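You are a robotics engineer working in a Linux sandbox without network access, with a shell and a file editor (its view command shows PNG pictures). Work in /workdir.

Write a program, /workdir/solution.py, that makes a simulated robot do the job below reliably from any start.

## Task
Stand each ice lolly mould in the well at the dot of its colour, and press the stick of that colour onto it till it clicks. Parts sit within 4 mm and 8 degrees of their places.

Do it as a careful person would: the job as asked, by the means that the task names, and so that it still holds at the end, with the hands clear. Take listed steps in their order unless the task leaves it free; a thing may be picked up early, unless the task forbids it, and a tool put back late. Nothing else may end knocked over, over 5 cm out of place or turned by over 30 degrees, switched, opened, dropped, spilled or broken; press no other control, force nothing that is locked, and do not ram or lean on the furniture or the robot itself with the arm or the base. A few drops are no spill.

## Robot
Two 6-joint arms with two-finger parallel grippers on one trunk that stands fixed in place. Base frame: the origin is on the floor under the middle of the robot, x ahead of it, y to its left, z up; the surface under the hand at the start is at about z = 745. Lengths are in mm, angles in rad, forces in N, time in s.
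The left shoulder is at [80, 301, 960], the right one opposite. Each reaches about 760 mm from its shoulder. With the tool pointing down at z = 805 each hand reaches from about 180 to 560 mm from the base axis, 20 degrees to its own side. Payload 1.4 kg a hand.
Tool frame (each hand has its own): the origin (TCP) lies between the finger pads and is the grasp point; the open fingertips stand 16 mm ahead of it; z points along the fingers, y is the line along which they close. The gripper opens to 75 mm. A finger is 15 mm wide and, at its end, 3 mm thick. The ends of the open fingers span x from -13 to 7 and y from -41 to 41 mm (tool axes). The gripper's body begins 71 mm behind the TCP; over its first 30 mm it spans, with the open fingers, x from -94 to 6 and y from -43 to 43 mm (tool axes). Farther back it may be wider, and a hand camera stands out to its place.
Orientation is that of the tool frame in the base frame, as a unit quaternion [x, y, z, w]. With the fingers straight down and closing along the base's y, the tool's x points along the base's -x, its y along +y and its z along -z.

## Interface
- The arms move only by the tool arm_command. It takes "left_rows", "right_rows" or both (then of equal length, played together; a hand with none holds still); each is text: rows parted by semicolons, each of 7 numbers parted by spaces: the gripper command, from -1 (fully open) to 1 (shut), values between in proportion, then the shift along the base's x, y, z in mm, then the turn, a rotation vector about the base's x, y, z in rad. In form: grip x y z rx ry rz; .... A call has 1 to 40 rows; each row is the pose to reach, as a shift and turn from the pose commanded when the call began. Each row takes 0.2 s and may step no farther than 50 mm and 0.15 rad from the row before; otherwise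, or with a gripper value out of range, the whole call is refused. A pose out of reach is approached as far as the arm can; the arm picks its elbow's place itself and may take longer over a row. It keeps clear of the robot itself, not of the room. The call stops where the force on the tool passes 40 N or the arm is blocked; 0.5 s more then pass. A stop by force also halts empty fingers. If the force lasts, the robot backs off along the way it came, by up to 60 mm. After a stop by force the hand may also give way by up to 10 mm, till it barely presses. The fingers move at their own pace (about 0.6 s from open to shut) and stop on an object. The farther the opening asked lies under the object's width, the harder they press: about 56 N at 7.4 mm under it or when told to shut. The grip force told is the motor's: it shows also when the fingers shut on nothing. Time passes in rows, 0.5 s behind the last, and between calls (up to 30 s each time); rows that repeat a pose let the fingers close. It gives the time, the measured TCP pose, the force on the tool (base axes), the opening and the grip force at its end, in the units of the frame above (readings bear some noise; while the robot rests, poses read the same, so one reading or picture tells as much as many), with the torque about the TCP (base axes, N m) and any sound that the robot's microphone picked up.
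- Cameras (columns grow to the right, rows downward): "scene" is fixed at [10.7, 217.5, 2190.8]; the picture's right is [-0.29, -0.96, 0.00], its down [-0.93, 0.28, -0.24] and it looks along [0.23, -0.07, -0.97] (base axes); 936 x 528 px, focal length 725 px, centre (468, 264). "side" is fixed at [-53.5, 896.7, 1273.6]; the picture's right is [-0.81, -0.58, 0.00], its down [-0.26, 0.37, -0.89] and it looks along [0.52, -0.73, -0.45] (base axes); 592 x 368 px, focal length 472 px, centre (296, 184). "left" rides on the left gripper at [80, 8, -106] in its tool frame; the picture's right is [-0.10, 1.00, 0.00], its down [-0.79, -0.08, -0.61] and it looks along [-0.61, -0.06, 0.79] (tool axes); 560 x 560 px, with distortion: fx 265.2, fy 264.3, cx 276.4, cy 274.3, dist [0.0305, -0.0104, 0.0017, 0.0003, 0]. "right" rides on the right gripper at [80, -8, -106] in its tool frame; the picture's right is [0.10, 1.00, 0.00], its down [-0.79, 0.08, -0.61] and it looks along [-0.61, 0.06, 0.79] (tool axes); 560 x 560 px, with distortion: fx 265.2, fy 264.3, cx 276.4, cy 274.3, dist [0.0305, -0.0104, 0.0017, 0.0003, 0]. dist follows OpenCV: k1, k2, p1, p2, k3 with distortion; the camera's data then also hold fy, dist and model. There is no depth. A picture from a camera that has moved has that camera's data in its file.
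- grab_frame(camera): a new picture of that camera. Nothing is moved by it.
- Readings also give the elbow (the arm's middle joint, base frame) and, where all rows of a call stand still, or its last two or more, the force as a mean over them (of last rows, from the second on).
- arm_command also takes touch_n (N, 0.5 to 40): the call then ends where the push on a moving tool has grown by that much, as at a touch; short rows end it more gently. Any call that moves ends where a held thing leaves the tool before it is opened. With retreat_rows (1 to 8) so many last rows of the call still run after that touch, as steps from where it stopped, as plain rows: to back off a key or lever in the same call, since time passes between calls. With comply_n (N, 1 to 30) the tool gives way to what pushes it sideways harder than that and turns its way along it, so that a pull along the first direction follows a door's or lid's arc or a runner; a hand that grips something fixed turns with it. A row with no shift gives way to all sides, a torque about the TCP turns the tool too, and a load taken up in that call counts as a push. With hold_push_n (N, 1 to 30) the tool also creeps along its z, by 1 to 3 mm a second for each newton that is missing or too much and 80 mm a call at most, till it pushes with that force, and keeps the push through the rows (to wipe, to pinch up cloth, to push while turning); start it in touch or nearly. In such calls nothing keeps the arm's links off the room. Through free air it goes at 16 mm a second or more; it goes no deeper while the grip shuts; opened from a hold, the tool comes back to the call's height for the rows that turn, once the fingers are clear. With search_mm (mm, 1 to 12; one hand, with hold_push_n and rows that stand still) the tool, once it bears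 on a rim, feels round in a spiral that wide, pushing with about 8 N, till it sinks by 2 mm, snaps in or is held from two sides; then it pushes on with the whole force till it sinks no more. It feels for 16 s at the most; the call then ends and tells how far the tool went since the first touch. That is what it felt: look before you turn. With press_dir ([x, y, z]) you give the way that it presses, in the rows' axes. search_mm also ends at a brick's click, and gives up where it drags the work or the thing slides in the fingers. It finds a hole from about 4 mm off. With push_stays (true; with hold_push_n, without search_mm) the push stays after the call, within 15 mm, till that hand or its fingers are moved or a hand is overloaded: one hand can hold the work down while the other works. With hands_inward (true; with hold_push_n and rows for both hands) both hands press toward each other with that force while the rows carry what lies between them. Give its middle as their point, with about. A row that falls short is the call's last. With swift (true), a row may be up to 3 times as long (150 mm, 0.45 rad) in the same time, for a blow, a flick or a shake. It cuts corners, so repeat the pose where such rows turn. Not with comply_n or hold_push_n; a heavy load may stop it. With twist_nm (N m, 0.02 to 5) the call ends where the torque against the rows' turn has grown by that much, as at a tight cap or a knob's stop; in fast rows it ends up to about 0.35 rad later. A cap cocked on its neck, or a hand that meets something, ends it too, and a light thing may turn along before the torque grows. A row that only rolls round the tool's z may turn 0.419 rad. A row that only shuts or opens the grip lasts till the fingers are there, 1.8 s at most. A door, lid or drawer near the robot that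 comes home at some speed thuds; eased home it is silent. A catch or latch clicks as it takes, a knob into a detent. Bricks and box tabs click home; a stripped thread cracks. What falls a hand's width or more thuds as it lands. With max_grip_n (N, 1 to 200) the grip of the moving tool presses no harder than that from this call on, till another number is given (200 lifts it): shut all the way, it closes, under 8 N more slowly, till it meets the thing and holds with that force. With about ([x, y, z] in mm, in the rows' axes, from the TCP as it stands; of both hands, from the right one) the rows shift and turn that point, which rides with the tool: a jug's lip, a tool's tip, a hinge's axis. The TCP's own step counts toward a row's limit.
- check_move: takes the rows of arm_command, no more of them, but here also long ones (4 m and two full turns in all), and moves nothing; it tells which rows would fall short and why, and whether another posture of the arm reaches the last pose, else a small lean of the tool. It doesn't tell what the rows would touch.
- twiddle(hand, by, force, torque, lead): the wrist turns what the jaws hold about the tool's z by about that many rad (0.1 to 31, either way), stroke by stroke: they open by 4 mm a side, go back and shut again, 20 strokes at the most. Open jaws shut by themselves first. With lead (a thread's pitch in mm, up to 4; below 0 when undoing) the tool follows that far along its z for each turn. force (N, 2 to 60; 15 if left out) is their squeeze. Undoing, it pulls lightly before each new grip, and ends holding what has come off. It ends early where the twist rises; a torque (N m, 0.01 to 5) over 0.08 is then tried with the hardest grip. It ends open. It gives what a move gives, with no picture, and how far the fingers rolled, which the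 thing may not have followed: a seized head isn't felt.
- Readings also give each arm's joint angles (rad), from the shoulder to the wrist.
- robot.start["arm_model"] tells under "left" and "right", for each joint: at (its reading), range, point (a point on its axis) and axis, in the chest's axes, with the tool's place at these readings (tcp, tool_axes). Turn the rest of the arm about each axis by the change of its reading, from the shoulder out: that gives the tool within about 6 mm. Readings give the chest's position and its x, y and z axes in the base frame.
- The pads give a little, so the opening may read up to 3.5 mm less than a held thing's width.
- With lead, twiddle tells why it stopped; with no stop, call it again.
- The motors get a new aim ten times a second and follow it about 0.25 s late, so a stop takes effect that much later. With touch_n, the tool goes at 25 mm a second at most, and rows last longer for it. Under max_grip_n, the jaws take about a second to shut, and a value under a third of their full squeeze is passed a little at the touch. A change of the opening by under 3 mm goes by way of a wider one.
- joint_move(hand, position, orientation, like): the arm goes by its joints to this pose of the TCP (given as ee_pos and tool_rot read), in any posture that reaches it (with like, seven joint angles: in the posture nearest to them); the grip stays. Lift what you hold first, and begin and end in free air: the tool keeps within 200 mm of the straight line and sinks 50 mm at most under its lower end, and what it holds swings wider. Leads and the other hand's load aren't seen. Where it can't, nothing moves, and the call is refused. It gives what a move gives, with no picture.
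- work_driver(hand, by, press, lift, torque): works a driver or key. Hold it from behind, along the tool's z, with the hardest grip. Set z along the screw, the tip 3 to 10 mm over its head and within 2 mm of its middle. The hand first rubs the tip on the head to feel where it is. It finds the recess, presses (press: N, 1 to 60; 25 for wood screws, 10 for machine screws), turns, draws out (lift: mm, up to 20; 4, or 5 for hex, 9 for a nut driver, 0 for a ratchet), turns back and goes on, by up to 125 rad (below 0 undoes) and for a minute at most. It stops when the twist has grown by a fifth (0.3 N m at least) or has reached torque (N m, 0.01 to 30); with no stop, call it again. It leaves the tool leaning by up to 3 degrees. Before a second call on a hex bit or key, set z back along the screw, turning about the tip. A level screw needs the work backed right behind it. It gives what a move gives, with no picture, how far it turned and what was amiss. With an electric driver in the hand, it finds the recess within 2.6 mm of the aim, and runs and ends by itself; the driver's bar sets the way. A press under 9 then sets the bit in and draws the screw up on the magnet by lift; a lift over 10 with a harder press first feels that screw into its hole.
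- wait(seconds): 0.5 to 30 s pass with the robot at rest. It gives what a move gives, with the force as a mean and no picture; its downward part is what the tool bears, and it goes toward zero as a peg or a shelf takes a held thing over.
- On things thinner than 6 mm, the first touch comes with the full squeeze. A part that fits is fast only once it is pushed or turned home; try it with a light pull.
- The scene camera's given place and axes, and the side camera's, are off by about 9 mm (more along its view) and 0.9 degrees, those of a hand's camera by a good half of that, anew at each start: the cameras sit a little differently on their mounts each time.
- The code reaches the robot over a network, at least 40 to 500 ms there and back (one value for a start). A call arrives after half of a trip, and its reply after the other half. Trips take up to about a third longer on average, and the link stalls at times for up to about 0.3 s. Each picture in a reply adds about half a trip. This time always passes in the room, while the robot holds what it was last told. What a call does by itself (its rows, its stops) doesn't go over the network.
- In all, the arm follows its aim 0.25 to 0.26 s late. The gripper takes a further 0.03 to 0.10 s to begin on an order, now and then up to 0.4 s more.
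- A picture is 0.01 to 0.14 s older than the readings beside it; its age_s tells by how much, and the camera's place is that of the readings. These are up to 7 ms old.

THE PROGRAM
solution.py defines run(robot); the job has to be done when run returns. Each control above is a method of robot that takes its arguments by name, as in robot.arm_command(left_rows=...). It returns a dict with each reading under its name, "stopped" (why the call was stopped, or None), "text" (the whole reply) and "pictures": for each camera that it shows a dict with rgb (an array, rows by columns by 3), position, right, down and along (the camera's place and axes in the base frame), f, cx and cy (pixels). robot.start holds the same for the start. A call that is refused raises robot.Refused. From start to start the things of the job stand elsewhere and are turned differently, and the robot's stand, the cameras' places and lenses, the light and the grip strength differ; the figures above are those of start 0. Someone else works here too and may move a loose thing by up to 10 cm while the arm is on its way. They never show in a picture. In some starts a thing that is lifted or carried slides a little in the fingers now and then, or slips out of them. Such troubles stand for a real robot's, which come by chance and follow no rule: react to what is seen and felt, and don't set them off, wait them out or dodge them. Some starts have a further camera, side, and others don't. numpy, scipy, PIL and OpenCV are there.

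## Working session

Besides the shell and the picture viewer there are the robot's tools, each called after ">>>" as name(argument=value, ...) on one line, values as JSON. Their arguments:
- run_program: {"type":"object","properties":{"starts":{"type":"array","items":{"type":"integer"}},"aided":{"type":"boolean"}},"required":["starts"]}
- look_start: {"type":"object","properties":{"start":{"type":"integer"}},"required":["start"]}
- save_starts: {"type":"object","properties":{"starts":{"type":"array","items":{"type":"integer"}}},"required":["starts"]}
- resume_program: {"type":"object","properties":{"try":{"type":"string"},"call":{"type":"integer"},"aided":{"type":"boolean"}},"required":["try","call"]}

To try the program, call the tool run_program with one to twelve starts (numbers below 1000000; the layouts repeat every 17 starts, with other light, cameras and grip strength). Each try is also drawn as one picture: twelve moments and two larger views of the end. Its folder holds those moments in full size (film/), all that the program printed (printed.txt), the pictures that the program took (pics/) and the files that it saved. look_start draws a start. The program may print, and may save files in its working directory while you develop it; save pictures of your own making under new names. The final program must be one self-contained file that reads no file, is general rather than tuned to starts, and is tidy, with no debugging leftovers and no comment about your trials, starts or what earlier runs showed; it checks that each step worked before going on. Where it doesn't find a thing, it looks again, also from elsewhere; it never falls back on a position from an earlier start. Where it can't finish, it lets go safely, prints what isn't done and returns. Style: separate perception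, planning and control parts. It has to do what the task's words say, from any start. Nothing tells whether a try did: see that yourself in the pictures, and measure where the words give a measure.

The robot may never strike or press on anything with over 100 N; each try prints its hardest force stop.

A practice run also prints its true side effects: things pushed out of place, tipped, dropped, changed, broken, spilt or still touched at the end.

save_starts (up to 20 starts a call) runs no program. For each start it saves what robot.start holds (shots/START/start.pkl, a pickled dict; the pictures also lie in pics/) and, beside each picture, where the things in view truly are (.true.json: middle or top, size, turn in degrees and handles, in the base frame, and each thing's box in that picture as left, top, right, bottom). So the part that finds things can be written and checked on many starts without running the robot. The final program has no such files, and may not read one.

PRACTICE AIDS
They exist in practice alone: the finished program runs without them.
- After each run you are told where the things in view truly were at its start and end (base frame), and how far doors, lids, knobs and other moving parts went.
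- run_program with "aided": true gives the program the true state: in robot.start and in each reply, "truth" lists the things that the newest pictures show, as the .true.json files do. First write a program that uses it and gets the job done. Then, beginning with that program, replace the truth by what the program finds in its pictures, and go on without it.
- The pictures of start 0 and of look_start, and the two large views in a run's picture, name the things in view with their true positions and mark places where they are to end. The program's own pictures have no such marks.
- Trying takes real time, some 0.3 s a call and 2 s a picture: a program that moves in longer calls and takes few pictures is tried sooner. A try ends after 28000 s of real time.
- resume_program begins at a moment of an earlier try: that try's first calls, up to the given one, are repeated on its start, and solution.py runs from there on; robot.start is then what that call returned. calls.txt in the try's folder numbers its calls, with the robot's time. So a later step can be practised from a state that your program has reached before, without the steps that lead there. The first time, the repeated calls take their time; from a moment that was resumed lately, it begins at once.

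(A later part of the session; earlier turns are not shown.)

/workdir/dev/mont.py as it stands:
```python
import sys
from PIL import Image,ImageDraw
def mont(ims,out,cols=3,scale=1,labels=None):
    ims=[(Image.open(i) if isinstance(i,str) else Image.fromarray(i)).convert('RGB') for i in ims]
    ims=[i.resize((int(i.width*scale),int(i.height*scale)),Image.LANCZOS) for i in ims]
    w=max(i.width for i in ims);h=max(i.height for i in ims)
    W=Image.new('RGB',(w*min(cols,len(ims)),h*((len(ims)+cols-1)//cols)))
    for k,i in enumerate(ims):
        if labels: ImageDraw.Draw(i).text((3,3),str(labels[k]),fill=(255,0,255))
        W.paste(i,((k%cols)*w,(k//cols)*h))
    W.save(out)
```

```bash
cd /workdir && cat src/j_job.py src/e_world.py
```

```text
# ======================================================================================
# The job
# ======================================================================================


class Job:
    """First the moulds, then the sticks; after any trouble it looks again and plans anew."""

    PATIENCE, MOST_STEPS = 12, 200

    def __init__(self, robot):
        self.robot, self.skills = robot, Skills(robot)
        self.world, self.planner = self.skills.world, self.skills.planner
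        self.tries, self.eased, self.raked, self.unfound = Counter(), Counter(), Counter(), set()
        self.part, self.far, self.aside, self.inspected, self.fumbles = None, None, False, False, 0

    def waiting(self):
        return [part for part in self.world.parts if not part.home and self.tries[part] < self.PATIENCE]

    def due(self):
        """The parts whose turn it is, those tried least first."""
        moulds = [part for part in self.waiting() if part.kind == "mould"]
        return sorted(moulds or [part for part in self.waiting() if self.world.twin(part).home], key=lambda part: self.tries[part] // 2)

    def choose(self, parts):
        """The next part to pick, its pick, and whether it only goes out of the way."""
        for effort in range(len(LEAST_GAPS)):
            options = []
            for part in parts:
                blockers = self.planner.in_the_way(part)
                target, aside = (blockers[0], True) if blockers else (part, False)
                if not target.sure:
                    return target, None, aside
                pick = self.planner.fetch(target, effort, aside)
                if pick:
                    options.append((target, pick, aside))
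                    if pick.cost < 9:
                        break
            if options:
                return min(options, key=lambda option: option[1].cost)
        self.tries[parts[0]] += 2
        return parts[0], None, False

    def search(self, part):
        self.part = part
        self.tries[part] += 1
        self.skills.search(part)
        if not part.found:
            self.unfound.add(part)
            raise Trouble(f"the {part} isn't found")
        self.unfound.discard(part)

    def fetch_rake(self, far):
        """Picks a part to draw a far one nearer with; False if none will do."""
        world = self.world
        self.raked[far] += 1
        found = self.planner.fetch_rake(far, [p for p in world.parts if p.sure and p is not far and not p.clicked and not world.riders(p)])
        if found:
            self.part, pick = found
            self.skills.pick(self.part, pick)
            self.far, self.aside = far, self.part.kind == "stick" and not world.twin(self.part).home
        return bool(found)

    def fetch_next(self):
        self.far, self.inspected, self.fumbles = None, False, 0
        if any(self.raked[part] < 4 and self.planner.too_far(part) and self.fetch_rake(part) for part in self.due()):
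            return
        self.part, pick, self.aside = self.choose(self.due())
        if self.part.sure and (pick is None or pick.cost > 9) and 4 * self.eased[self.part] <= self.tries[self.part]:
            if shifting := self.planner.easing(self.part, 4 + 3 * self.eased[self.part]):
                self.eased[self.part] += 1
                return self.skills.shift_rack(shifting)
        if pick:
            self.skills.pick(self.part, pick)
        else:
            self.search(self.part)

    def carry_on(self, part, hand):
        """The next step with a part that is in a hand; after two fumbled hand-overs it is laid down, to be picked afresh."""
        skills, self.part = self.skills, part
        if self.tries[part] > self.PATIENCE + 2:
            return skills.set_down(part, hand)
        if not part.sure:
            return skills.examine(part, hand)
        far, self.far = self.far, None
        if far and (raking := self.planner.raking(far, part, hand, grasp_as_held(part, self.world.tools[hand].gap + 1)[None])):
            return skills.rake(far, part, hand, raking.way)
        move = self.planner.onward(part, hand, self.aside or self.fumbles > 1 or self.tries[part] >= self.PATIENCE)
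        if isinstance(move, Seating):
            skills.seat(part, hand, move.way)
        elif isinstance(move, Handover):
            self.fumbles += 1
            skills.hand_over(part, hand, move)
            self.fumbles = 0
        else:
            self.tries[part] += 1
            skills.lay(part, hand, move) if move else skills.set_down(part, hand)

    def put_rack_back(self):
        self.part, self.inspected = self.world.rack, False
        self.tries[self.part] += 2
        if shifting := self.planner.restoring():
            self.skills.shift_rack(shifting)

    def step(self):
        """Does the next thing; False when nothing is left to do."""
        world, skills, self.part = self.world, self.skills, None
        for mould in world.moulds.values():
            if world.surveyed and not mould.home and not world.in_hand(mould):
                world.review(mould)
        if not world.surveyed:
            skills.survey()
        elif any(fixture.found and not fixture.sure for fixture in world.fixtures):
            skills.overview()
        elif doubted := [part for part in world.parts if part.home and not part.sure]:
            skills.recheck(world.moulds[doubted[0].colour])
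        elif held := [(part, hand) for hand in HANDS for part in world.held(hand)]:
            self.carry_on(*held[0])
        elif lost := [part for part in self.waiting() if not part.sure and part not in self.unfound]:
            self.search(lost[0])
        elif self.due():
            self.fetch_next()
        elif not self.inspected:
            self.inspected = True
            skills.overview()
            skills.confirm(world.stand)
        elif world.rack_astray() and self.tries[world.rack] < self.PATIENCE:
            self.put_rack_back()
        else:
            return False
        return True

    def attempt(self, action, *arguments):
        """Runs an action and gives its result; a trouble counts against the part in hand."""
        try:
            return action(*arguments)
        except (Trouble, self.robot.Refused) as trouble:
            print(f"Trouble: {trouble}")
            self.tries[self.part] += 1
            return True

    def run(self):
        for _ in range(self.MOST_STEPS):
            if not self.attempt(self.step) or self.tries[None] > self.PATIENCE:
                break
        for hand in HANDS:
            for part in self.world.held(hand):
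                self.attempt(self.skills.set_down, part, hand)
            self.attempt(self.skills.park, hand)
        undone = [str(part) for part in self.world.parts if not part.home] + ["putting the rack back"] * int(self.world.rack_astray())
        print("Not done: " + ", ".join(undone) if undone else "All five moulds stand in their wells, with their sticks clicked on.")


def run(robot):
    Job(robot).run()
# ======================================================================================
# Perception: finding the things and keeping track of them
# ======================================================================================

SHAPES = {"stand": STAND_SHAPE, "tray": TRAY_SHAPE, "rack": RACK_SHAPE, "leaflet": LEAFLET_SHAPE,
          "mould": MOULD_SHAPE, "stick": STICK_SHAPE}
RESTS = {"mould": resting_poses(MOULD_SHAPE, [(0, 0, 2), (87, 0, 1), (87, 90, 1)]),
         "stick": resting_poses(STICK_SHAPE, [(0, 0, 12), (76, 0, 2), (91, 0, 3), (106, 0, 2), (120, 0, 2), (150, 0, 6), (73, 90, 2),
                                              (95, 90, 3), (112, 90, 2), (100, 45, 2), (100, 135, 2)])}
ROUGHNESS = {"stand": 1.0, "tray": 4.0, "rack": 3.0, "leaflet": 8.0, "mould": 1.0, "stick": 1.0}
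FLAT = spread((40, 40, 0.3), (0.1, 0.1, 15))
ENTERED = {"mould": 18.0, "stick": 30.0}
CORES = {"mould": (0.0, 0.0, 45.0), "stick": (0.0, 0.0, 3.0)}
WAYS_ROUND = (np.eye(4), turn(2, np.pi))
NUDGE = {"mould": spread((4, 4, 2), (3, 3, 10)), "stick": spread(4, 8)}


def sliding(local, mm, degrees, rocking=0.15):
    """Covariance of a part, at a pose in its tool's frame, that slides and turns between the pads but hardly rocks on them."""
    A = adjoint(inv(local) @ shift(-2, 0, 6))
    return A @ spread(mm * np.array([1, 0.5 * rocking, 1]), degrees * np.array([rocking, 1, rocking])) @ A.T


@lru_cache(None)
def probes(kind):
    """Points on a thing just inside its outline, and points on the table just outside it."""
    def around(corners):
        return np.vstack([points_along(a, b, 28) for a, b in zip(corners, np.roll(corners, -1, 0))])

    if kind in ("mould", "stick"):
        return SHAPES[kind].cloud[::25], np.zeros((0, 3))
    if kind == "leaflet":
        half, slope = LEAFLET["x"] / 2, np.array([0, LEAFLET["y"], LEAFLET["height"]])
        return tuple(np.vstack([points_along(np.array([-x, y, 0]), np.array([x, y, 0]), 25)] +
                               [np.outer(np.linspace(0.03, 0.4, 7), slope) + (s * x, 0, 0) for s in (-1, 1)])
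                     for x, y in ((half - 10, 10), (half + 14, -12)))
    d = {"stand": STAND, "tray": TRAY, "rack": RACK}[kind]
    return tuple(around(rounded(d["x"] + 2 * g, d["y"] + 2 * g, d["r"] + g, 8, steps=2)) for g in (-7, 11))


class World:
    """What the robot knows of itself and of the table."""

    def __init__(self):
        self.belief = Belief()
        self.tools = {h: Tool(self.belief, h) for h in HANDS}
        self.cameras = {h: Frame(self.belief, MOUNTS[h], spread((3, 3, 6), 0.3), self.tools[h]) for h in HANDS}
        self.fixtures = [Thing(self.belief, kind) for kind in ("stand", "tray", "rack", "leaflet")]
        self.stand, self.tray, self.rack, self.leaflet = self.fixtures
        self.moulds = {c: Thing(self.belief, "mould", c) for c in COLOURS}
        self.sticks = {c: Thing(self.belief, "stick", c) for c in COLOURS}
        self.parts = [*self.moulds.values(), *self.sticks.values()]
        self.dots, self.surveyed, self.rack_place = np.zeros((5, 5)), False, None
        self.random = np.random.default_rng(0)

    # ---- what stands where

    def bodies(self, *without, margin=0.0):
        return [(t.shape, t.pose, margin) for t in self.fixtures + self.parts if t.found and t not in without]

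    def held(self, hand):
        return [p for p in self.parts if p.parent is self.tools[hand]]

    def in_hand(self, part):
        return part.parent in self.tools.values()

    def arm_bodies(self, hand, margin=0.0):
        tool = self.tools[hand]
        return gripper_bodies(hand, tool.pose, tool.gap, margin) + link_bodies(hand, tool.joints, margin)

    def twin(self, part):
        return (self.sticks if part.kind == "mould" else self.moulds)[part.colour]

    def twins(self, thing, T, margin):
        """The other part of a thing's colour; a stick that is clicked on goes with its mould to the pose T."""
        twins = [t for t in self.parts if t.found and t.colour == thing.colour and t is not thing]
        return [(t.shape, T @ t.local if t.parent is thing else t.pose, margin) for t in twins]

    def riders(self, part):
        return [p for p in self.parts if p.parent is part]

    def touching(self, part, fixture, gap=3.0):
        return part.found and fixture.found and fixture.shape.distance(carry(inv(fixture.pose) @ part.pose, part.shape.corners)).min() < gap

    def in_rack(self):
        touching = [p for p in self.parts if p.parent is None and self.touching(p, self.rack)]
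        return [p for p in touching if np.abs((inv(self.rack.pose) @ p.pose)[:2, 3]).max() < 110]

    def note_rack(self):
        """The rack belongs where it stood when a hand first came to it."""
        if self.rack_place is None and self.rack.found:
            self.rack_place = on_table(self.rack.pose)

    def rack_astray(self):
        mm, angle = (0, 0) if self.rack_place is None else apart(self.rack_place, self.rack.pose)
        return mm > 25 or angle > rad(14)

    @contextmanager
    def supposing(self, things, move):
        """For a while, has some things moved together."""
        places = [thing.local for thing in things]
        for thing in things:
            thing.local = move @ thing.local
        yield
        for thing, place in zip(things, places):
            thing.local = place

    def seat(self, part):
        """The frame on which a part belongs, and the part's place in that frame."""
        if part.kind == "stick":
            return self.twin(part), shift(z=MOULD["height"])
        order = max(itertools.permutations(range(5)), key=lambda wells: self.dots[range(5), wells].sum())
        return self.stand, shift((order[COLOURS.index(part.colour)] - 2) * STAND["pitch"], 0, STAND["floor"])

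    def off_seat(self, part):
        """How far a part is from its seat: sideways, upward, and by what angle, whichever way round it is."""
        frame, local = self.seat(part)
        relative = inv(frame.pose @ local) @ part.pose
        centre = carry(relative, part.shape.centre[None])[0] - part.shape.centre
        return np.hypot(*centre[:2]), centre[2], min(apart(way, relative)[1] for way in WAYS_ROUND)

    def entered(self, part):
        """Whether a part stands in its seat, if not yet all the way down."""
        sideways, upward, angle = self.off_seat(part)
        return part.found and self.seat(part)[0].found and sideways < 7 and -8 < upward < ENTERED[part.kind] and angle < 0.35

    def plugged_in(self, part):
        """Whether a stick is so far in its mould that it would take the mould along."""
        return part.kind == "stick" and self.entered(part)

    def suppose_seated(self, part):
        """Lets a mould that was let go in its well have sunk all the way; a stick that has clicked is home for good."""
        frame, local = self.seat(part)
        local = min((local @ way for way in WAYS_ROUND), key=lambda T: apart(T, part.local)[1])
        if part.kind == "mould":
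            part.reset(local, spread(1, 2.5), frame)
        elif part.clicked:
            part.reset(local, spread(0.5, 1), frame)
            frame.loosen(spread((0.8, 0.8, 0), 1.2))
            part.home = True
        else:
            part.loosen(spread((0, 0, 5), 0))

    def review(self, part):
        """Notes whether a part that has not clicked and that no hand holds is home; if so, it rides on the stand from now on."""
        sideways, upward, angle = self.off_seat(part)
        part.home = part.kind == "mould" and part.sure and sideways < 4 and abs(upward) < 4 and angle < rad(8)
        parent = self.stand if part.home else None
        if part.parent is not parent:
            part.attach(parent)
        return part.home

    def let_slide(self, part, mm, degrees):
        part.loosen(sliding(part.local, mm, degrees))

    # ---- pictures

    def view(self, camera, picture):
        view = View(camera, picture)
        if camera not in self.cameras:
            self.cameras[camera] = Frame(self.belief, view.pose, spread((9, 9, 16), 0.9))
< truncated lines 317-333 >
...  return view

    def fuse_fit(self, slopes, before, fit, floor):
        softer = np.linalg.inv(np.eye(6) + fit.information @ floor)
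        self.belief.fuse(slopes, softer @ fit.information, softer @ (fit.pull + fit.information @ to_vector(inv(before) @ fit.pose)))

    def fit_fingers(self, view):
        """Learns from the open fingers how the camera sits on its hand."""
        tool, camera = self.tools[view.camera], self.cameras[view.camera]
        view.robot = [(PALM_SHAPE, tool.pose, 3)]
        fit = Fit([view], OPEN_FINGERS, tool.pose, tool.covariance_from(camera) + spread(0.5, 0.05), reaches=(18, 10, 5, 3))
        if fit.support > 0.7:
            self.fuse_fit(tool.slopes_from(camera), tool.pose, fit, spread(0.2, 0.1))
        self.aim(view)
        return fit.support > 0.7

    def read_dots(self, view):
        """Adds up how much the dot at each well shows each colour."""
        places = carry(self.stand.pose, np.array([((k - 2) * STAND["pitch"], STAND["dot_y"], STAND["plate"] + 0.5) for k in range(5)]))
        clear = view.shows(places) & ~hidden(view, places, self.bodies(self.stand, margin=3))
        local = carry(inv(self.stand.pose), np.vstack([view.pose[:3, 3], places]))
        clear &= crossings(STAND_SHAPE, local[0], local[1:]).min(1) > 1
        pixels = view.project(places)[0][None]
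        self.dots += [clear * view.scale(places[2]) * sample(view.feature(colour), pixels)[0] for colour in COLOURS]

    # ---- keeping track

    def samples(self, mean, covariance, count):
        vectors = self.random.multivariate_normal(mean, covariance, count, method="eigh")
        return vectors, pose(Rotation.from_rotvec(vectors[:, 3:]).as_matrix(), vectors[:, :3])

    def blur(self, view, thing, covariance):
        """By how many pixels a thing may typically be off in the view."""
        corners = thing.shape.corners[::max(1, len(thing.shape.corners) // 8)]
        moved = carry(thing.pose @ self.samples(np.zeros(6), covariance, 50)[1], corners)
        return np.median(np.linalg.norm(view.project(moved)[0] - view.project(carry(thing.pose, corners))[0], axis=-1))

    def register(self, view):
        """Finds a camera whose pose is little known, from all the things that it should see at once."""
        camera = self.cameras[view.camera]
        things = [t for t in self.fixtures + self.parts if t.sure and self.exposed(view, t) > 0.15]
        if not things:
            return
        anchor = min(things, key=lambda t: np.trace(t.covariance_from(camera)[:3, :3]))
        mean, covariance = np.zeros(6), anchor.covariance_from(camera)
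        if self.blur(view, anchor, covariance) < 5:
            return
        covariance, stiffness = 1.5 * covariance, np.linalg.inv(covariance + spread(1, 0.1))
        for count in (3000, 800, 800, 800):
            vectors, moves = self.samples(mean, covariance, count)
            moves = anchor.pose @ moves @ inv(anchor.pose)
            scores = sum(rate_poses(view, t.colour or t.shape.feature, *probes(t.kind), moves @ t.pose) for t in things)
            best = vectors[np.argsort(0.004 * (vectors @ stiffness * vectors).sum(1) - scores)[:30]]
            mean, covariance = best.mean(0), 1.5 * np.cov(best.T)
        information = np.linalg.inv(covariance + spread(4, 1.5))
        self.belief.fuse(anchor.slopes_from(camera), information, information @ mean)
        self.aim(view)

    def fit_near(self, view, thing, covariance):
        """The best fit within what the covariance allows; a wide one is first searched by samples."""
        T, blur, bodies = thing.pose, self.blur(view, thing, covariance), self.bodies(thing, margin=1)
        starts = [T]
        if blur > 5:
            poses = T @ self.samples(np.zeros(6), covariance, 600)[1]
            scores = rate_poses(view, thing.colour or thing.shape.feature, *probes(thing.kind), poses)
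            starts += best_apart(poses, scores, 5 if blur > 12 else 2, 3, 0.1)
        reaches = (14, 8, 4, 3) if blur > 5 else (7, 4, 3) if blur > 2 else (4, 3)
        fits = [Fit([view], thing.shape, start, covariance, thing.colour, bodies, self.twins(thing, T, 1), reaches, T) for start in starts]
        return max(fits, key=lambda fit: fit.support * min(fit.count, 60))

    def overlap(self, view, part, T):
        alike = self.twins(part, T, 0) + [(LEAFLET_SHAPE, self.leaflet.pose, 0)] * self.leaflet.found
        return Overlap(view, part.shape, T, part.colour, self.bodies(part, margin=1), alike)

    def agrees(self, view, thing, fit, covariance):
        miss = to_vector(inv(thing.pose) @ fit.pose)
        if fit.count < 20 or fit.support < 0.45 or miss @ np.linalg.solve(covariance, miss) > 24:
            return False
        return not thing.colour or self.overlap(view, thing, fit.pose).filled > (0.65 if fit.support > 0.8 else 0.8)

    def exposed(self, view, thing):
        """The share of a thing that the view shows."""
        points = carry(thing.pose, thing.shape.cloud[::len(thing.shape.cloud) // 60])
        return np.mean(view.shows(points) & ~hidden(view, points, self.bodies(thing)))

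    def track(self, view, thing, least_exposed=0.2):
        """Measures a thing in the newest view: True if it is there, False if it is gone, None if unclear."""
        camera, exposed = self.cameras[view.camera], self.exposed(view, thing)
        if exposed < least_exposed:
            return None
        ray = np.append((thing.centre - camera.pose[:3, 3]) @ thing.pose[:3, :3], np.zeros(3))
        mm = ROUGHNESS[thing.kind] * (0.15 + 0.001 * np.linalg.norm(ray))
        floor = spread(mm, np.degrees(mm / thing.shape.radius)) + np.outer(ray, ray) * (0.5 / thing.shape.radius) ** 2
        nudge = sliding(thing.local, 5, 12, 0.3) if self.in_hand(thing) else NUDGE.get(thing.kind, spread((4, 4, 0), (0, 0, 3)))
        for extra in (0 * nudge, nudge)[:1 if thing.home else 2]:
            covariance = thing.covariance_from(camera) + floor + extra
            fit = self.fit_near(view, thing, covariance)
            if self.agrees(view, thing, fit, covariance) and (not extra.any() or fit.support > 0.6):
                thing.loosen(extra)
                self.fuse_fit(thing.slopes_from(camera), thing.pose, fit, floor)
                self.aim(view)
                return True
        if thing.colour:
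            overlap = self.overlap(view, thing, thing.pose)
            return False if overlap.hole > 80 and overlap.filled < 0.7 else None
        plain = exposed > 0.6 and view.pose[2, 3] > TABLE_Z + 120
        return False if thing is not self.leaflet and exposed > 0.3 and fit.support < (0.35 if plain else 0.2) else None

    def observe(self, view, focus=()):
        """Measures what the newest view shows from near enough, the things in focus last."""
        self.register(view)
        eye = view.pose[:3, 3]
        near = [t for t in self.fixtures + self.parts if view.camera not in HANDS or np.linalg.norm(t.centre - eye) < 380 + 2 * t.shape.radius]
        seen = {}
        for thing in [t for t in near if t not in focus] + list(focus):
            if thing.found:
                seen[thing] = self.track(view, thing, 0.1 if thing in focus else 0.2)
                if seen[thing] is False or seen[thing] and (thing.home or thing in self.fixtures):
                    thing.sure = seen[thing]
        if seen.get(self.stand):
            self.read_dots(view)
        return seen

    # ---- finding anew

    def find_fixture(self, view, thing):
        """Searches the whole table for a fixture in a view from above."""
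        yaws = rad(np.arange(-120, -59, 6) if thing is self.leaflet else np.arange(0, 180, 7.5))
        places = np.stack(np.meshgrid(np.arange(280, 790, 11), np.arange(-560, 760, 11), [TABLE_Z]), -1).reshape(-1, 3)
        for other in self.fixtures:
            if other.found and other.sure and other is not thing:
                places = places[other.shape.distance(carry(inv(other.pose), places + 6 * UP)) > 30]
        poses = (pose(p=places)[:, None] @ turn(2, yaws)).reshape(-1, 4, 4)
        scores = rate_poses(view, thing.shape.feature, *probes(thing.kind), poses)
        starts = best_apart(poses, scores, 4, 25, 0.3)
        if thing is not self.leaflet:
            starts = [T @ turn(2, k * np.pi / 2) for T in starts for k in (range(4) if T is starts[0] else (0, 2))]
        if thing.found:
            starts = [T for T in starts if apart(T, thing.pose)[1] < np.pi / 2] + [thing.pose]
        fits = [Fit([view], thing.shape, T, FLAT, None, self.bodies(thing), reaches=(10, 6, 3)) for T in starts]
        scores = rate_poses(view, thing.shape.feature, *probes(thing.kind), np.array([fit.pose for fit in fits]))
        score, best = max(zip(scores, fits), key=lambda pair: pair[0] + pair[1].support * min(1, pair[1].count / 60))
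        if best.support > 0.35 and score > 0.3:
            thing.reset(best.pose, FLAT)
            thing.found = thing.sure = True
            self.track(view, thing)

    def find_fixtures(self, view, only_unknown=False):
        for fixture in (self.tray, self.leaflet, self.stand, self.rack):
            if not (fixture.found if only_unknown else fixture.sure):
                self.find_fixture(view, fixture)

    def rate(self, views, part, T):
        """How well a part at a pose explains its colour in the views, from 0 to 1."""
        overlaps = [(self.overlap(v, part, T), min(v.scale(T[:3, 3]), 1.5)) for v in views]
        hit = sum(o.hit * w for o, w in overlaps)
        return hit / (hit + sum((1.5 * o.miss + o.stray) * w for o, w in overlaps) + 60)

    def rated_fit(self, views, part, start):
        """A part's pose fitted from a rough start, with a rating that is above 1 for a good fit and 0 for one inside another thing."""
        covariance = spread((8, 8, 2), (1, 1, 15)) if part.kind == "mould" and start[2, 2] > 0.99 else spread(8, 15)
        if self.in_hand(part):
            covariance = sliding(inv(part.parent.pose) @ start, 8, 15) + spread(1, 0.5)
        fit = Fit(views, part.shape, start, covariance, part.colour, self.bodies(part, margin=1), self.twins(part, start, 1))
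        sunk = TABLE_Z - carry(fit.pose, part.shape.corners)[:, 2].min()
        core = carry(fit.pose, np.array([CORES[part.kind]]))
        if not fit.count or any(shape.distance(carry(inv(T), core))[0] < -5 for shape, T, _ in self.bodies(part)):
            return 0, fit
        return self.rate(views, part, fit.pose) + 0.3 * fit.support - 0.03 * max(0, sunk - 3), fit

    def guesses(self, views, part, places):
        """Poses that a part may have at the given places, each with its rating, the best first."""
        rated = []
        for place in places:
            near = sorted((v for v in views if v.shows(place[None])[0]), key=lambda v: -self.coloured_pixels(v, part.colour, place))[:4]
            bodies, starts = self.bodies(part, margin=1), []
            for view in near[:2]:
                unknown = view.masked | (footprint(view, [b for b in bodies if b[0].radius < 70]) > 0)
                coloured = view.feature(part.colour)
                weights = np.where(unknown, coloured - 0.1, 1.7 * coloured - 0.7).astype(np.float32)
                starts += match_outlines(view, part.shape, RESTS[part.kind], view.project(place)[0], weights, 5 if part.kind == "stick" else 3)
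            frame, local = self.seat(part)
            if frame.found and np.linalg.norm((frame.pose @ local)[:2, 3] - place[:2]) < 90:
                starts += [frame.pose @ local @ shift(z=z) for z in (0, 14)]
            here = sorted((self.rated_fit(near, part, start) for start in starts), key=lambda r: -r[0])
            if here and 0.5 < here[0][0] < 1.15:
                flips = (np.eye(4), turn(0, np.pi)) if part.kind == "stick" else (np.eye(4),)
                here += [self.rated_fit(near, part, here[0][1].pose @ flip @ turn(2, rad(roll))) for flip in flips for roll in (0, 45, 90, 135)]
            rated += here
        return sorted(rated, key=lambda r: -r[0])

    @staticmethod
    def coloured_pixels(view, colour, place):
        steps = np.linspace(-50, 50, 25) * view.scale(place)
        pixels = view.project(place)[0] + np.stack(np.meshgrid(steps, steps), -1)
        return (sample(view.feature(colour), pixels) * ((pixels >= 0) & (pixels < view.size)).all(-1)).sum() * view.scale(place)

    def coloured_places(self, views, colour, known):
        """Places on the table that show a colour which the known bodies don't explain."""
        places = []
        for view in views:
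            excluded = cv2.dilate(footprint(view, known), np.ones((7, 7), np.uint8)) | view.masked
            if self.stand.found:
                dots = [circle(STAND["dot_r"] + 5, (k - 2) * STAND["pitch"], STAND["dot_y"], STAND["plate"]) for k in range(5)]
                paint(excluded, [view.project(carry(self.stand.pose, d))[0] for d in dots if view.shows(carry(self.stand.pose, d)).any()])
            for pixel in patches(view, colour, excluded)[:4]:
                if all(np.linalg.norm(view.project(p)[0] - pixel) > 55 * view.scale(p) for p in places):
                    places.append(view.at_height(pixel, TABLE_Z + 30))
        return places[:5]

    def find_parts(self, views, parts):
        """Finds anew the mould, the stick or both of one colour."""
        for part in parts:
            part.found = part.home = False
            part.attach(None)
        known = [(t.shape, t.pose, 0) for t in (self.leaflet, self.twin(parts[0])) if t.found and t.parent is not parts[0]]
        places = self.coloured_places(views, parts[0].colour, known)
        options = [[g for g in self.guesses(views, p, places) if g[0] > 0.55] + [(0, None)] for p in parts]

        def worth(choice):
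            centres = [carry(f.pose, p.shape.centre[None])[0] for p, (_, f) in zip(parts, choice) if f]
            return sum(rating for rating, _ in choice) - 9 * (len(centres) == 2 and np.linalg.norm(centres[0] - centres[1]) < 28)

        for part, (rating, fit) in zip(parts, max(itertools.product(*options), key=worth)):
            if fit:
                part.reset(fit.pose, 3 * fit.covariance + spread(2, 2))
            part.found, part.sure = fit is not None, rating > 1.03

    def find_held(self, views, part, holds):
        """Finds anew how a part sits in its hand, starting from the best of some tool poses in the part's frame."""
        tool = part.parent
        poses = tool.pose @ inv(holds)
        scores = sum(rate_poses(view, part.colour, *probes(part.kind), poses) for view in views)
        rated = [self.rated_fit(views, part, T) for T in [part.pose] + best_apart(poses, scores, 12, 6, 0.3)]
        rating, fit = max(rated, key=lambda r: r[0] + 0.04 * (r is rated[0]))
        part.sure = rating > 0.98
        if rating > 0.7:
            local = inv(tool.pose) @ fit.pose
            part.reset(local, 3 * fit.covariance + sliding(local, 2, 5), tool)
        return part.sure
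```

```bash
cd /workdir && cat tr.sh ov.py ovz.py; ./tr.sh 032_start58 130 . 170 | head -120
```

```text
#!/bin/bash
# tr.sh RUN [from-call] : condensed trace
for d in /workdir/runs/$1*; do echo "== $d"; awk -v n=${2:-0} '{c=substr($1,2)+0; if(c>=n || $1 !~ /^\[/) print}' $d/trace.txt | grep -v -e '-- step' | grep -E "${3:-.}" | sed 's/| lost: \[\]//' | cut -c1-${4:-190}; done
import sys,glob
sys.path.insert(0,'/workdir/dev')
from mont import mont
from PIL import Image
import numpy as np
d=glob.glob(f'/workdir/runs/{sys.argv[1]}*')[0];a=sys.argv[2:];crop=True
if a and a[0]=='full': crop=False;a=a[1:]
ims=[]
for n in a:
    im=np.array(Image.open(f'{d}/ov/{int(n):04d}.jpg'))
    if crop and im.shape[0]==840: top=im[:28,:560].copy();im=im[130:690,140:700].copy();im[:28]=top
    ims.append(im)
mont(ims,'/workdir/v/a.png',3 if crop else 2)
"""ovz.py RUN n:thing .. : zoomed raw+overlay around a thing (e.g. 260:gs)"""
import sys
sys.path.insert(0,'/workdir/dev')
import numpy as np,cv2,sol
from replay import look_state
from mont import mont
ims=[]
for a in sys.argv[2:]:
    n,c=a.split(':');w,v,focus=look_state(sys.argv[1],n)
    t=[t for t in w.parts+w.fixtures if (t.colour and t.colour[0]+t.kind[0]==c) or t.kind==c][0]
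    info=[]
    ag=w.agrees
    def agrees(view,th,fit,cov):
        r=ag(view,th,fit,cov)
        if th is t:
            m=sol.to_vector(sol.inv(th.pose)@fit.pose);info.append('n%d s%.2f m%.0f f%.2f'%(fit.count,fit.support,m@np.linalg.solve(cov,m),w.overlap(view,th,fit.pose).filled if th.colour else 0))
        return r
    w.agrees=agrees;seen=w.observe(v,focus)
    px=v.project(sol.carry(t.pose,t.shape.corners))[0];mid=(px.min(0)+px.max(0))/2;half=max(np.ptp(px,axis=0).max()*.7,35);z=210/half
    M=np.array([[z,0,210-z*mid[0]],[0,z,210-z*mid[1]]]);im=cv2.warpAffine((255*(v.rgb/255.)**.8).astype(np.uint8),M,(420,420),flags=cv2.INTER_CUBIC)
    for p in sol.Edges(v,t.shape,t.pose,t.colour,w.bodies(t)).pixels: cv2.circle(im,tuple(((p*z+M[:,2])*8).astype(int)),8,(255,255,255),-1,cv2.LINE_AA,3)
    o=w.overlap(v,t,t.pose) if t.colour else None
    for k,s in enumerate([f'{n} {v.camera} {t} {seen.get(t)} exp%.2f'%w.exposed(v,t)]+info+(['hit%.0f miss%.0f'%(o.hit,o.miss)] if o else [])): cv2.putText(im,s,(3,15+16*k),0,.5,(255,0,255),2)
    ims.append(im)
mont(ims,'/workdir/v/a.png',4)
== /workdir/runs/032_start58
[131 t302 r454]   look left stand:True 0.5mm 0.1d; green mould:True 0.5mm 1.1d 
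[132 t302 r456]   look right stand:True 0.3mm 0.0d; green mould:True 0.4mm 0.3d 
[132 t302 r456]   HOME green mould [0.6 0.2 1.2] true [522.0, 232.0, 791.0] tilt 0
[132 t302 r458] PICK blue mould left h0 ah6 mis2/0 sp16 c1.7 total 1.7 least 1.5 tooltilt 8 at [357. 610. 781.] tilt 1 true [360.0, 609.0, 781.0] tilt 0
[136 t320 r474]   look left blue mould:True 1.2mm 0.1d 
[136 t320 r474]   adjusted h0 ah6 mis1/1 sp16 c0.6
[138 t322 r478]   look left blue mould:True 0.8mm 0.2d 
[140 t326 r480]   settle 1.8->1.2 in 1
[141 t327 r481]   took gap 25.6 of 27.0 F [1.  1.4 1.9]
[141 t327 r481]   lift 0.0
[143 t330 r486]   look left blue mould:True 0.9mm 1.3d 
[143 t330 r486] SEAT blue mould left tooltilt 7
[146 t342 r504]   vantage right[ 641.8 -121.2  900.6]
[149 t352 r518]   look left stand:True 2.0mm 0.3d; blue mould:None 0.0mm 0.0d; relerr [-0.5 -0.6 -1.3] 
[150 t352 r520]   look right stand:True 1.8mm 0.1d; blue mould:True 1.9mm 0.6d; relerr [0.2 0.1 0.2] 
[151 t355 r525]    glide F [ 1.5 -0.7  0.4] off [ 2.2 34.8  0.4]
[152 t355 r527]   look left stand:True 1.7mm 0.2d; blue mould:True 5.7mm 4.5d; relerr [-0.6 -1.5  1.6] 
[153 t355 r529]   look right stand:True 0.4mm 0.0d; blue mould:True 2.2mm 2.1d; relerr [-0.  -0.8  1. ] 
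[155 t358 r534]   settle 4.3->1.6 in 2
[156 t360 r538]    glide F [ 0.8 -1.5  4.3] off [ 2. 25.  1.]
[157 t362 r540]    glide F [ 0.  -0.2 -0.3] off [ 3.1 31.   0.6]
[158 t362 r542]   look left stand:True 1.3mm 0.2d; blue mould:True 4.3mm 3.6d; relerr [-1.6 -3.4  1.4] 
[159 t362 r544]   look right stand:True 0.2mm 0.0d; blue mould:True 3.1mm 2.4d; relerr [-0.2 -2.4  1.8] 
[161 t365 r547]   settle 3.2->1.7 in 2
[162 t367 r550]    glide F [-1.5 -1.5  5. ] off [ 2.1 25.7  0.5]
[163 t368 r552]    glide F [-2.6  1.3 -0.4] off [ 1.  36.8  0.2]
[164 t368 r554]   look left stand:True 0.6mm 0.1d; blue mould:True 2.1mm 1.7d; relerr [ 0.1 -3.5  0.9] 
[165 t368 r556]   look right stand:True 0.2mm 0.0d; blue mould:True 2.1mm 1.7d; relerr [ 1.  -2.7  1.4] 
[166 t370 r558]   settle 6.7->1.9 in 1
[167 t372 r560]    glide F [ 0.8 -0.7  7.3] off [ 1.7 27.8  1.2]
[168 t373 r562]    glide F [-1.9 -0.8 -0.4] off [ 2.9 34.7  0.7]
[169 t373 r563]   look left stand:True 0.9mm 0.1d; blue mould:True 3.0mm 2.4d; relerr [-0.4 -3.7  2. ] 
[170 t373 r565]   look right stand:True 0.2mm 0.0d; blue mould:True 2.1mm 1.7d; relerr [ 0.5 -3.   2.1] 
[172 t377 r569]   settle 4.0->1.9 in 2
[173 t378 r571]    glide F [ 1.3 -1.4  6.8] off [ 2.2 27.2  1.3]
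[174 t380 r574]    glide F [-0.4 -0.9 -0.5] off [ 0.4 34.2  0.1]
[175 t380 r575]   look left stand:True 0.4mm 0.1d; blue mould:True 1.9mm 1.5d; relerr [-0.7 -4.2  1.8] 
[176 t380 r577]   look right stand:True 0.2mm 0.0d; blue mould:True 2.6mm 2.0d; relerr [ 0.3 -3.3  2.1] 
[176 t380 r577]   settle 3.4->1.4 in 0
[177 t382 r581]    glide F [-0.6 -0.7  5.9] off [ 3.3 26.5  1.1]
[178 t384 r582]    glide F [-2.  -0.1 -0.4] off [ 0.8 35.5  0.5]
[179 t384 r584]   look left stand:True 0.7mm 0.1d; blue mould:True 4.2mm 3.2d; relerr [-0.7 -5.1  1. ] 
[180 t384 r586]   look right stand:True 0.3mm 0.0d; blue mould:True 3.4mm 2.1d; relerr [ 0.7 -3.9  2.3] 
[182 t387 r590]   settle 5.6->2.1 in 2
[183 t389 r593]    glide F [ 0.5 -0.8  3.3] off [ 3.5 27.8  0.8]
[184 t391 r595]    glide F [ 0.1 -0.2 -1.1] off [ 2.4 44.3  0.6]
[184 t391 r595] TROUBLE the blue mould doesn't go into its well
[184 t391 r595] SEAT blue mould left tooltilt 12
[187 t404 r611]   vantage right[ 542.8 -135.6  906.3]
[190 t412 r625]   look left stand:True 0.3mm 0.1d; blue mould:True 0.3mm 0.3d; relerr [-0.1 -3.8  2.9] 
[191 t412 r627]   look right stand:True 2.0mm 0.2d; blue mould:True 1.9mm 1.0d; relerr [-0.1 -3.9  1. ] 
[192 t415 r630]    glide F [-0.2  0.   0.3] off [ 0.4 35.1  0.2]
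[193 t415 r631]   look left stand:True 0.5mm 0.1d; blue mould:True 1.4mm 1.2d; relerr [ 0.2 -4.2  1.3] 
[194 t415 r634]   look right stand:True 0.6mm 0.1d; blue mould:True 0.8mm 0.5d; relerr [ 0.5 -3.8  1.8] 
[194 t415 r634]   settle 5.2->1.8 in 0
[195 t418 r636]    glide F [-0.2 -2.1  5.5] off [ 2.6 25.9  1.5]
[196 t419 r638]    glide F [-1.2  0.1 -0.1] off [ 3.3 31.   0.7]
[197 t419 r640]   look left stand:True 0.7mm 0.1d; blue mould:True 2.3mm 2.0d; relerr [ 0.  -4.6  2.5] 
[198 t419 r642]   look right stand:True 0.4mm 0.0d; blue mould:True 1.5mm 0.8d; relerr [ 0.5 -4.3  2.8] 
[199 t422 r644]   settle 2.5->2.0 in 1
[200 t423 r647]    glide F [-1.  -1.3  5.4] off [ 2.9 25.7  1.6]
[201 t424 r650]    glide F [ 0.3 -0.1 -0.2] off [ 3.4 32.5  0.7]
[202 t424 r651]   look left stand:True 0.3mm 0.1d; blue mould:True 1.3mm 0.9d; relerr [ 0.5 -4.2  2.4] 
[203 t424 r653]   look right stand:True 0.4mm 0.0d; blue mould:True 0.8mm 0.7d; relerr [ 0.6 -4.   2.4] 
[204 t427 r656]   settle 3.4->0.9 in 1
[205 t428 r659]    glide F [-0.9 -0.3  7.1] off [ 1.9 26.2  0.7]
[206 t430 r661]    glide F [-1.7  0.9 -0.4] off [ 1.7 35.9  0.3]
[207 t430 r662]   look left stand:True 0.5mm 0.1d; blue mould:True 2.4mm 1.9d; relerr [-0.4 -4.2  1.4] 
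[208 t430 r665]   look right stand:True 0.2mm 0.0d; blue mould:True 1.0mm 0.8d; relerr [-0.  -3.8  1.9] 
[209 t432 r667]   settle 5.3->1.7 in 1
[210 t434 r669]    glide F [-0.5 -1.1  2.9] off [ 4.2 26.8  1.2]
[211 t435 r670]    glide F [-1.7 -0.1 -0.3] off [ 2.8 30.7  0.8]
[212 t435 r672]   look left stand:True 1.0mm 0.2d; blue mould:True 1.7mm 1.3d; relerr [-0.7 -5.2  0.7] 
[213 t435 r674]   look right stand:True 0.2mm 0.0d; blue mould:True 2.8mm 1.6d; relerr [-0.7 -4.3  1.9] 
[213 t435 r674]   settle 1.9->1.7 in 0
[214 t438 r677]    glide F [-0.9 -1.1  3.4] off [ 3.4 27.8  0.8]
[215 t439 r678]    glide F [-0.3  0.1  0.2] off [ 2.4 33.6  0.4]
[216 t439 r680]   look left stand:True 0.5mm 0.1d; blue mould:True 1.9mm 1.4d; relerr [ 0.  -4.4  3.3] 
[217 t439 r682]   look right stand:True 0.2mm 0.0d; blue mould:True 0.7mm 0.6d; relerr [ 0.2 -4.2  2.2] 
[218 t442 r683]   settle 2.8->1.9 in 1
[219 t443 r685]    glide F [-0.2 -1.   4.9] off [ 3.4 26.3  1.5]
[220 t445 r687]    glide F [ 0.2 -0.4 -1. ] off [ 0.7 45.6  0.4]
[220 t445 r687] TROUBLE the blue mould doesn't go into its well
[220 t445 r687] SEAT blue mould left tooltilt 13
[223 t457 r700]   vantage right[308.   19.4 920.9]
[225 t464 r708]   look left stand:True 0.4mm 0.0d; blue mould:True 3.3mm 2.4d; relerr [-1.4 -5.2  0.9] 
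[226 t464 r710]   look right stand:True 6.1mm 0.7d; blue mould:True 16.4mm 8.9d; relerr [ 1.9  1.9 -1.2] 
[227 t467 r713]    glide F [ 1.1 -0.3  0.9] off [ 1.4 35.   0.2]
[228 t467 r715]   look left stand:True 0.6mm 0.1d; blue mould:True 7.2mm 3.5d; relerr [-0.5 -2.   1.2] 
[229 t467 r717]   look right stand:True 0.2mm 0.1d; blue mould:True 1.1mm 0.9d; relerr [-0.8 -1.8  0.7] 
[232 t472 r723]   settle 6.9->0.9 in 3
[233 t474 r724]    glide F [ 1.3 -1.3  4.9] off [ 1.6 26.1  0.8]
[234 t475 r726]    glide F [ 0.2  1.  -0.4] off [ 3.5 32.2  0.6]
[235 t475 r727]   look left stand:True 0.5mm 0.1d; blue mould:True 2.5mm 2.1d; relerr [-1.8 -3.5  1.1] 
[236 t475 r729]   look right stand:True 0.2mm 0.0d; blue mould:True 1.4mm 1.1d; relerr [-1.9 -3.   0.5] 
[239 t480 r734]   settle 3.2->0.9 in 3
[240 t481 r736]    glide F [-1.4  0.   4.9] off [ 0.1 24.8  0.8]
[241 t483 r737]    glide F [-1.5  0.  -0.5] off [ 1.9 32.4  0.5]
[242 t483 r739]   look left stand:True 0.9mm 0.1d; blue mould:True 3.1mm 2.4d; relerr [-2.3 -4.4 -1.1] 
[243 t483 r741]   look right stand:True 0.2mm 0.0d; blue mould:True 2.0mm 1.2d; relerr [-1.7 -3.5 -0.1] 
[247 t489 r747]   settle 3.4->1.8 in 4
[248 t491 r748]    glide F [-0.9 -1.9  6. ] off [ 1.9 26.   1.3]
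[249 t492 r750]    glide F [-0.2 -0.7  0. ] off [ 2.  32.8  0.6]
[250 t492 r752]   look left stand:True 0.5mm 0.0d; blue mould:True 1.2mm 1.0d; relerr [-1.9 -4.3  2. ] 
[251 t492 r754]   look right stand:True 0.2mm 0.0d; blue mould:True 6.6mm 13.0d; relerr [-0.9 -3.1  1. ] 
[255 t498 r761]   settle 2.9->11.6 in 4
[256 t500 r763]    glide F [-0.8  0.5  3.8] off [ 4.1 26.3  1.4]
[257 t501 r764]    glide F [-1.5 -0.6  0.1] off [ 3.1 34.1  0.4]
[258 t501 r766]   look left stand:True 0.5mm 0.1d; blue mould:True 5.4mm 7.5d; relerr [-1.6 -3.1  1.3] 
[259 t501 r768]   look right stand:True 0.2mm 0.0d; blue mould:True 2.4mm 1.6d; relerr [-1.3 -1.7  2.1] 
[263 t507 r774]   settle 6.4->2.7 in 4
[264 t509 r776]    glide F [ 0.1 -1.8  0.7] off [ 3.5 16.5  0.6]
[265 t511 r778]    glide F [-3.3 -0.3  3.9] off [ 3.3 10.6  1. ]
[266 t513 r781]    glide F [ 0.3  0.5 -0.5] off [ 2.  45.7  0.9]
[266 t513 r781] TROUBLE the blue mould doesn't go into its well
[266 t513 r781] SEAT blue mould left tooltilt 11
[268 t522 r790]   vantage right[ 591.9 -130.3  899.9]
[271 t532 r802]   look left stand:True 0.3mm 0.1d; blue mould:True 0.2mm 0.9d; relerr [-1.4 -1.8  2.1] 
[272 t532 r803]   look right stand:True 1.9mm 0.2d; blue mould:True 3.6mm 1.9d; relerr [-0.6 -1.3  1. ] 
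```

```bash
cd /workdir && export OMP_NUM_THREADS=1 OPENBLAS_NUM_THREADS=1 && rm -f v/a.png && python3 ovz.py 032_start58 143:bm 149:bm 150:bm 152:bm 153:bm 158:bm 159:bm 226:bm
```

```text
(no output)
```

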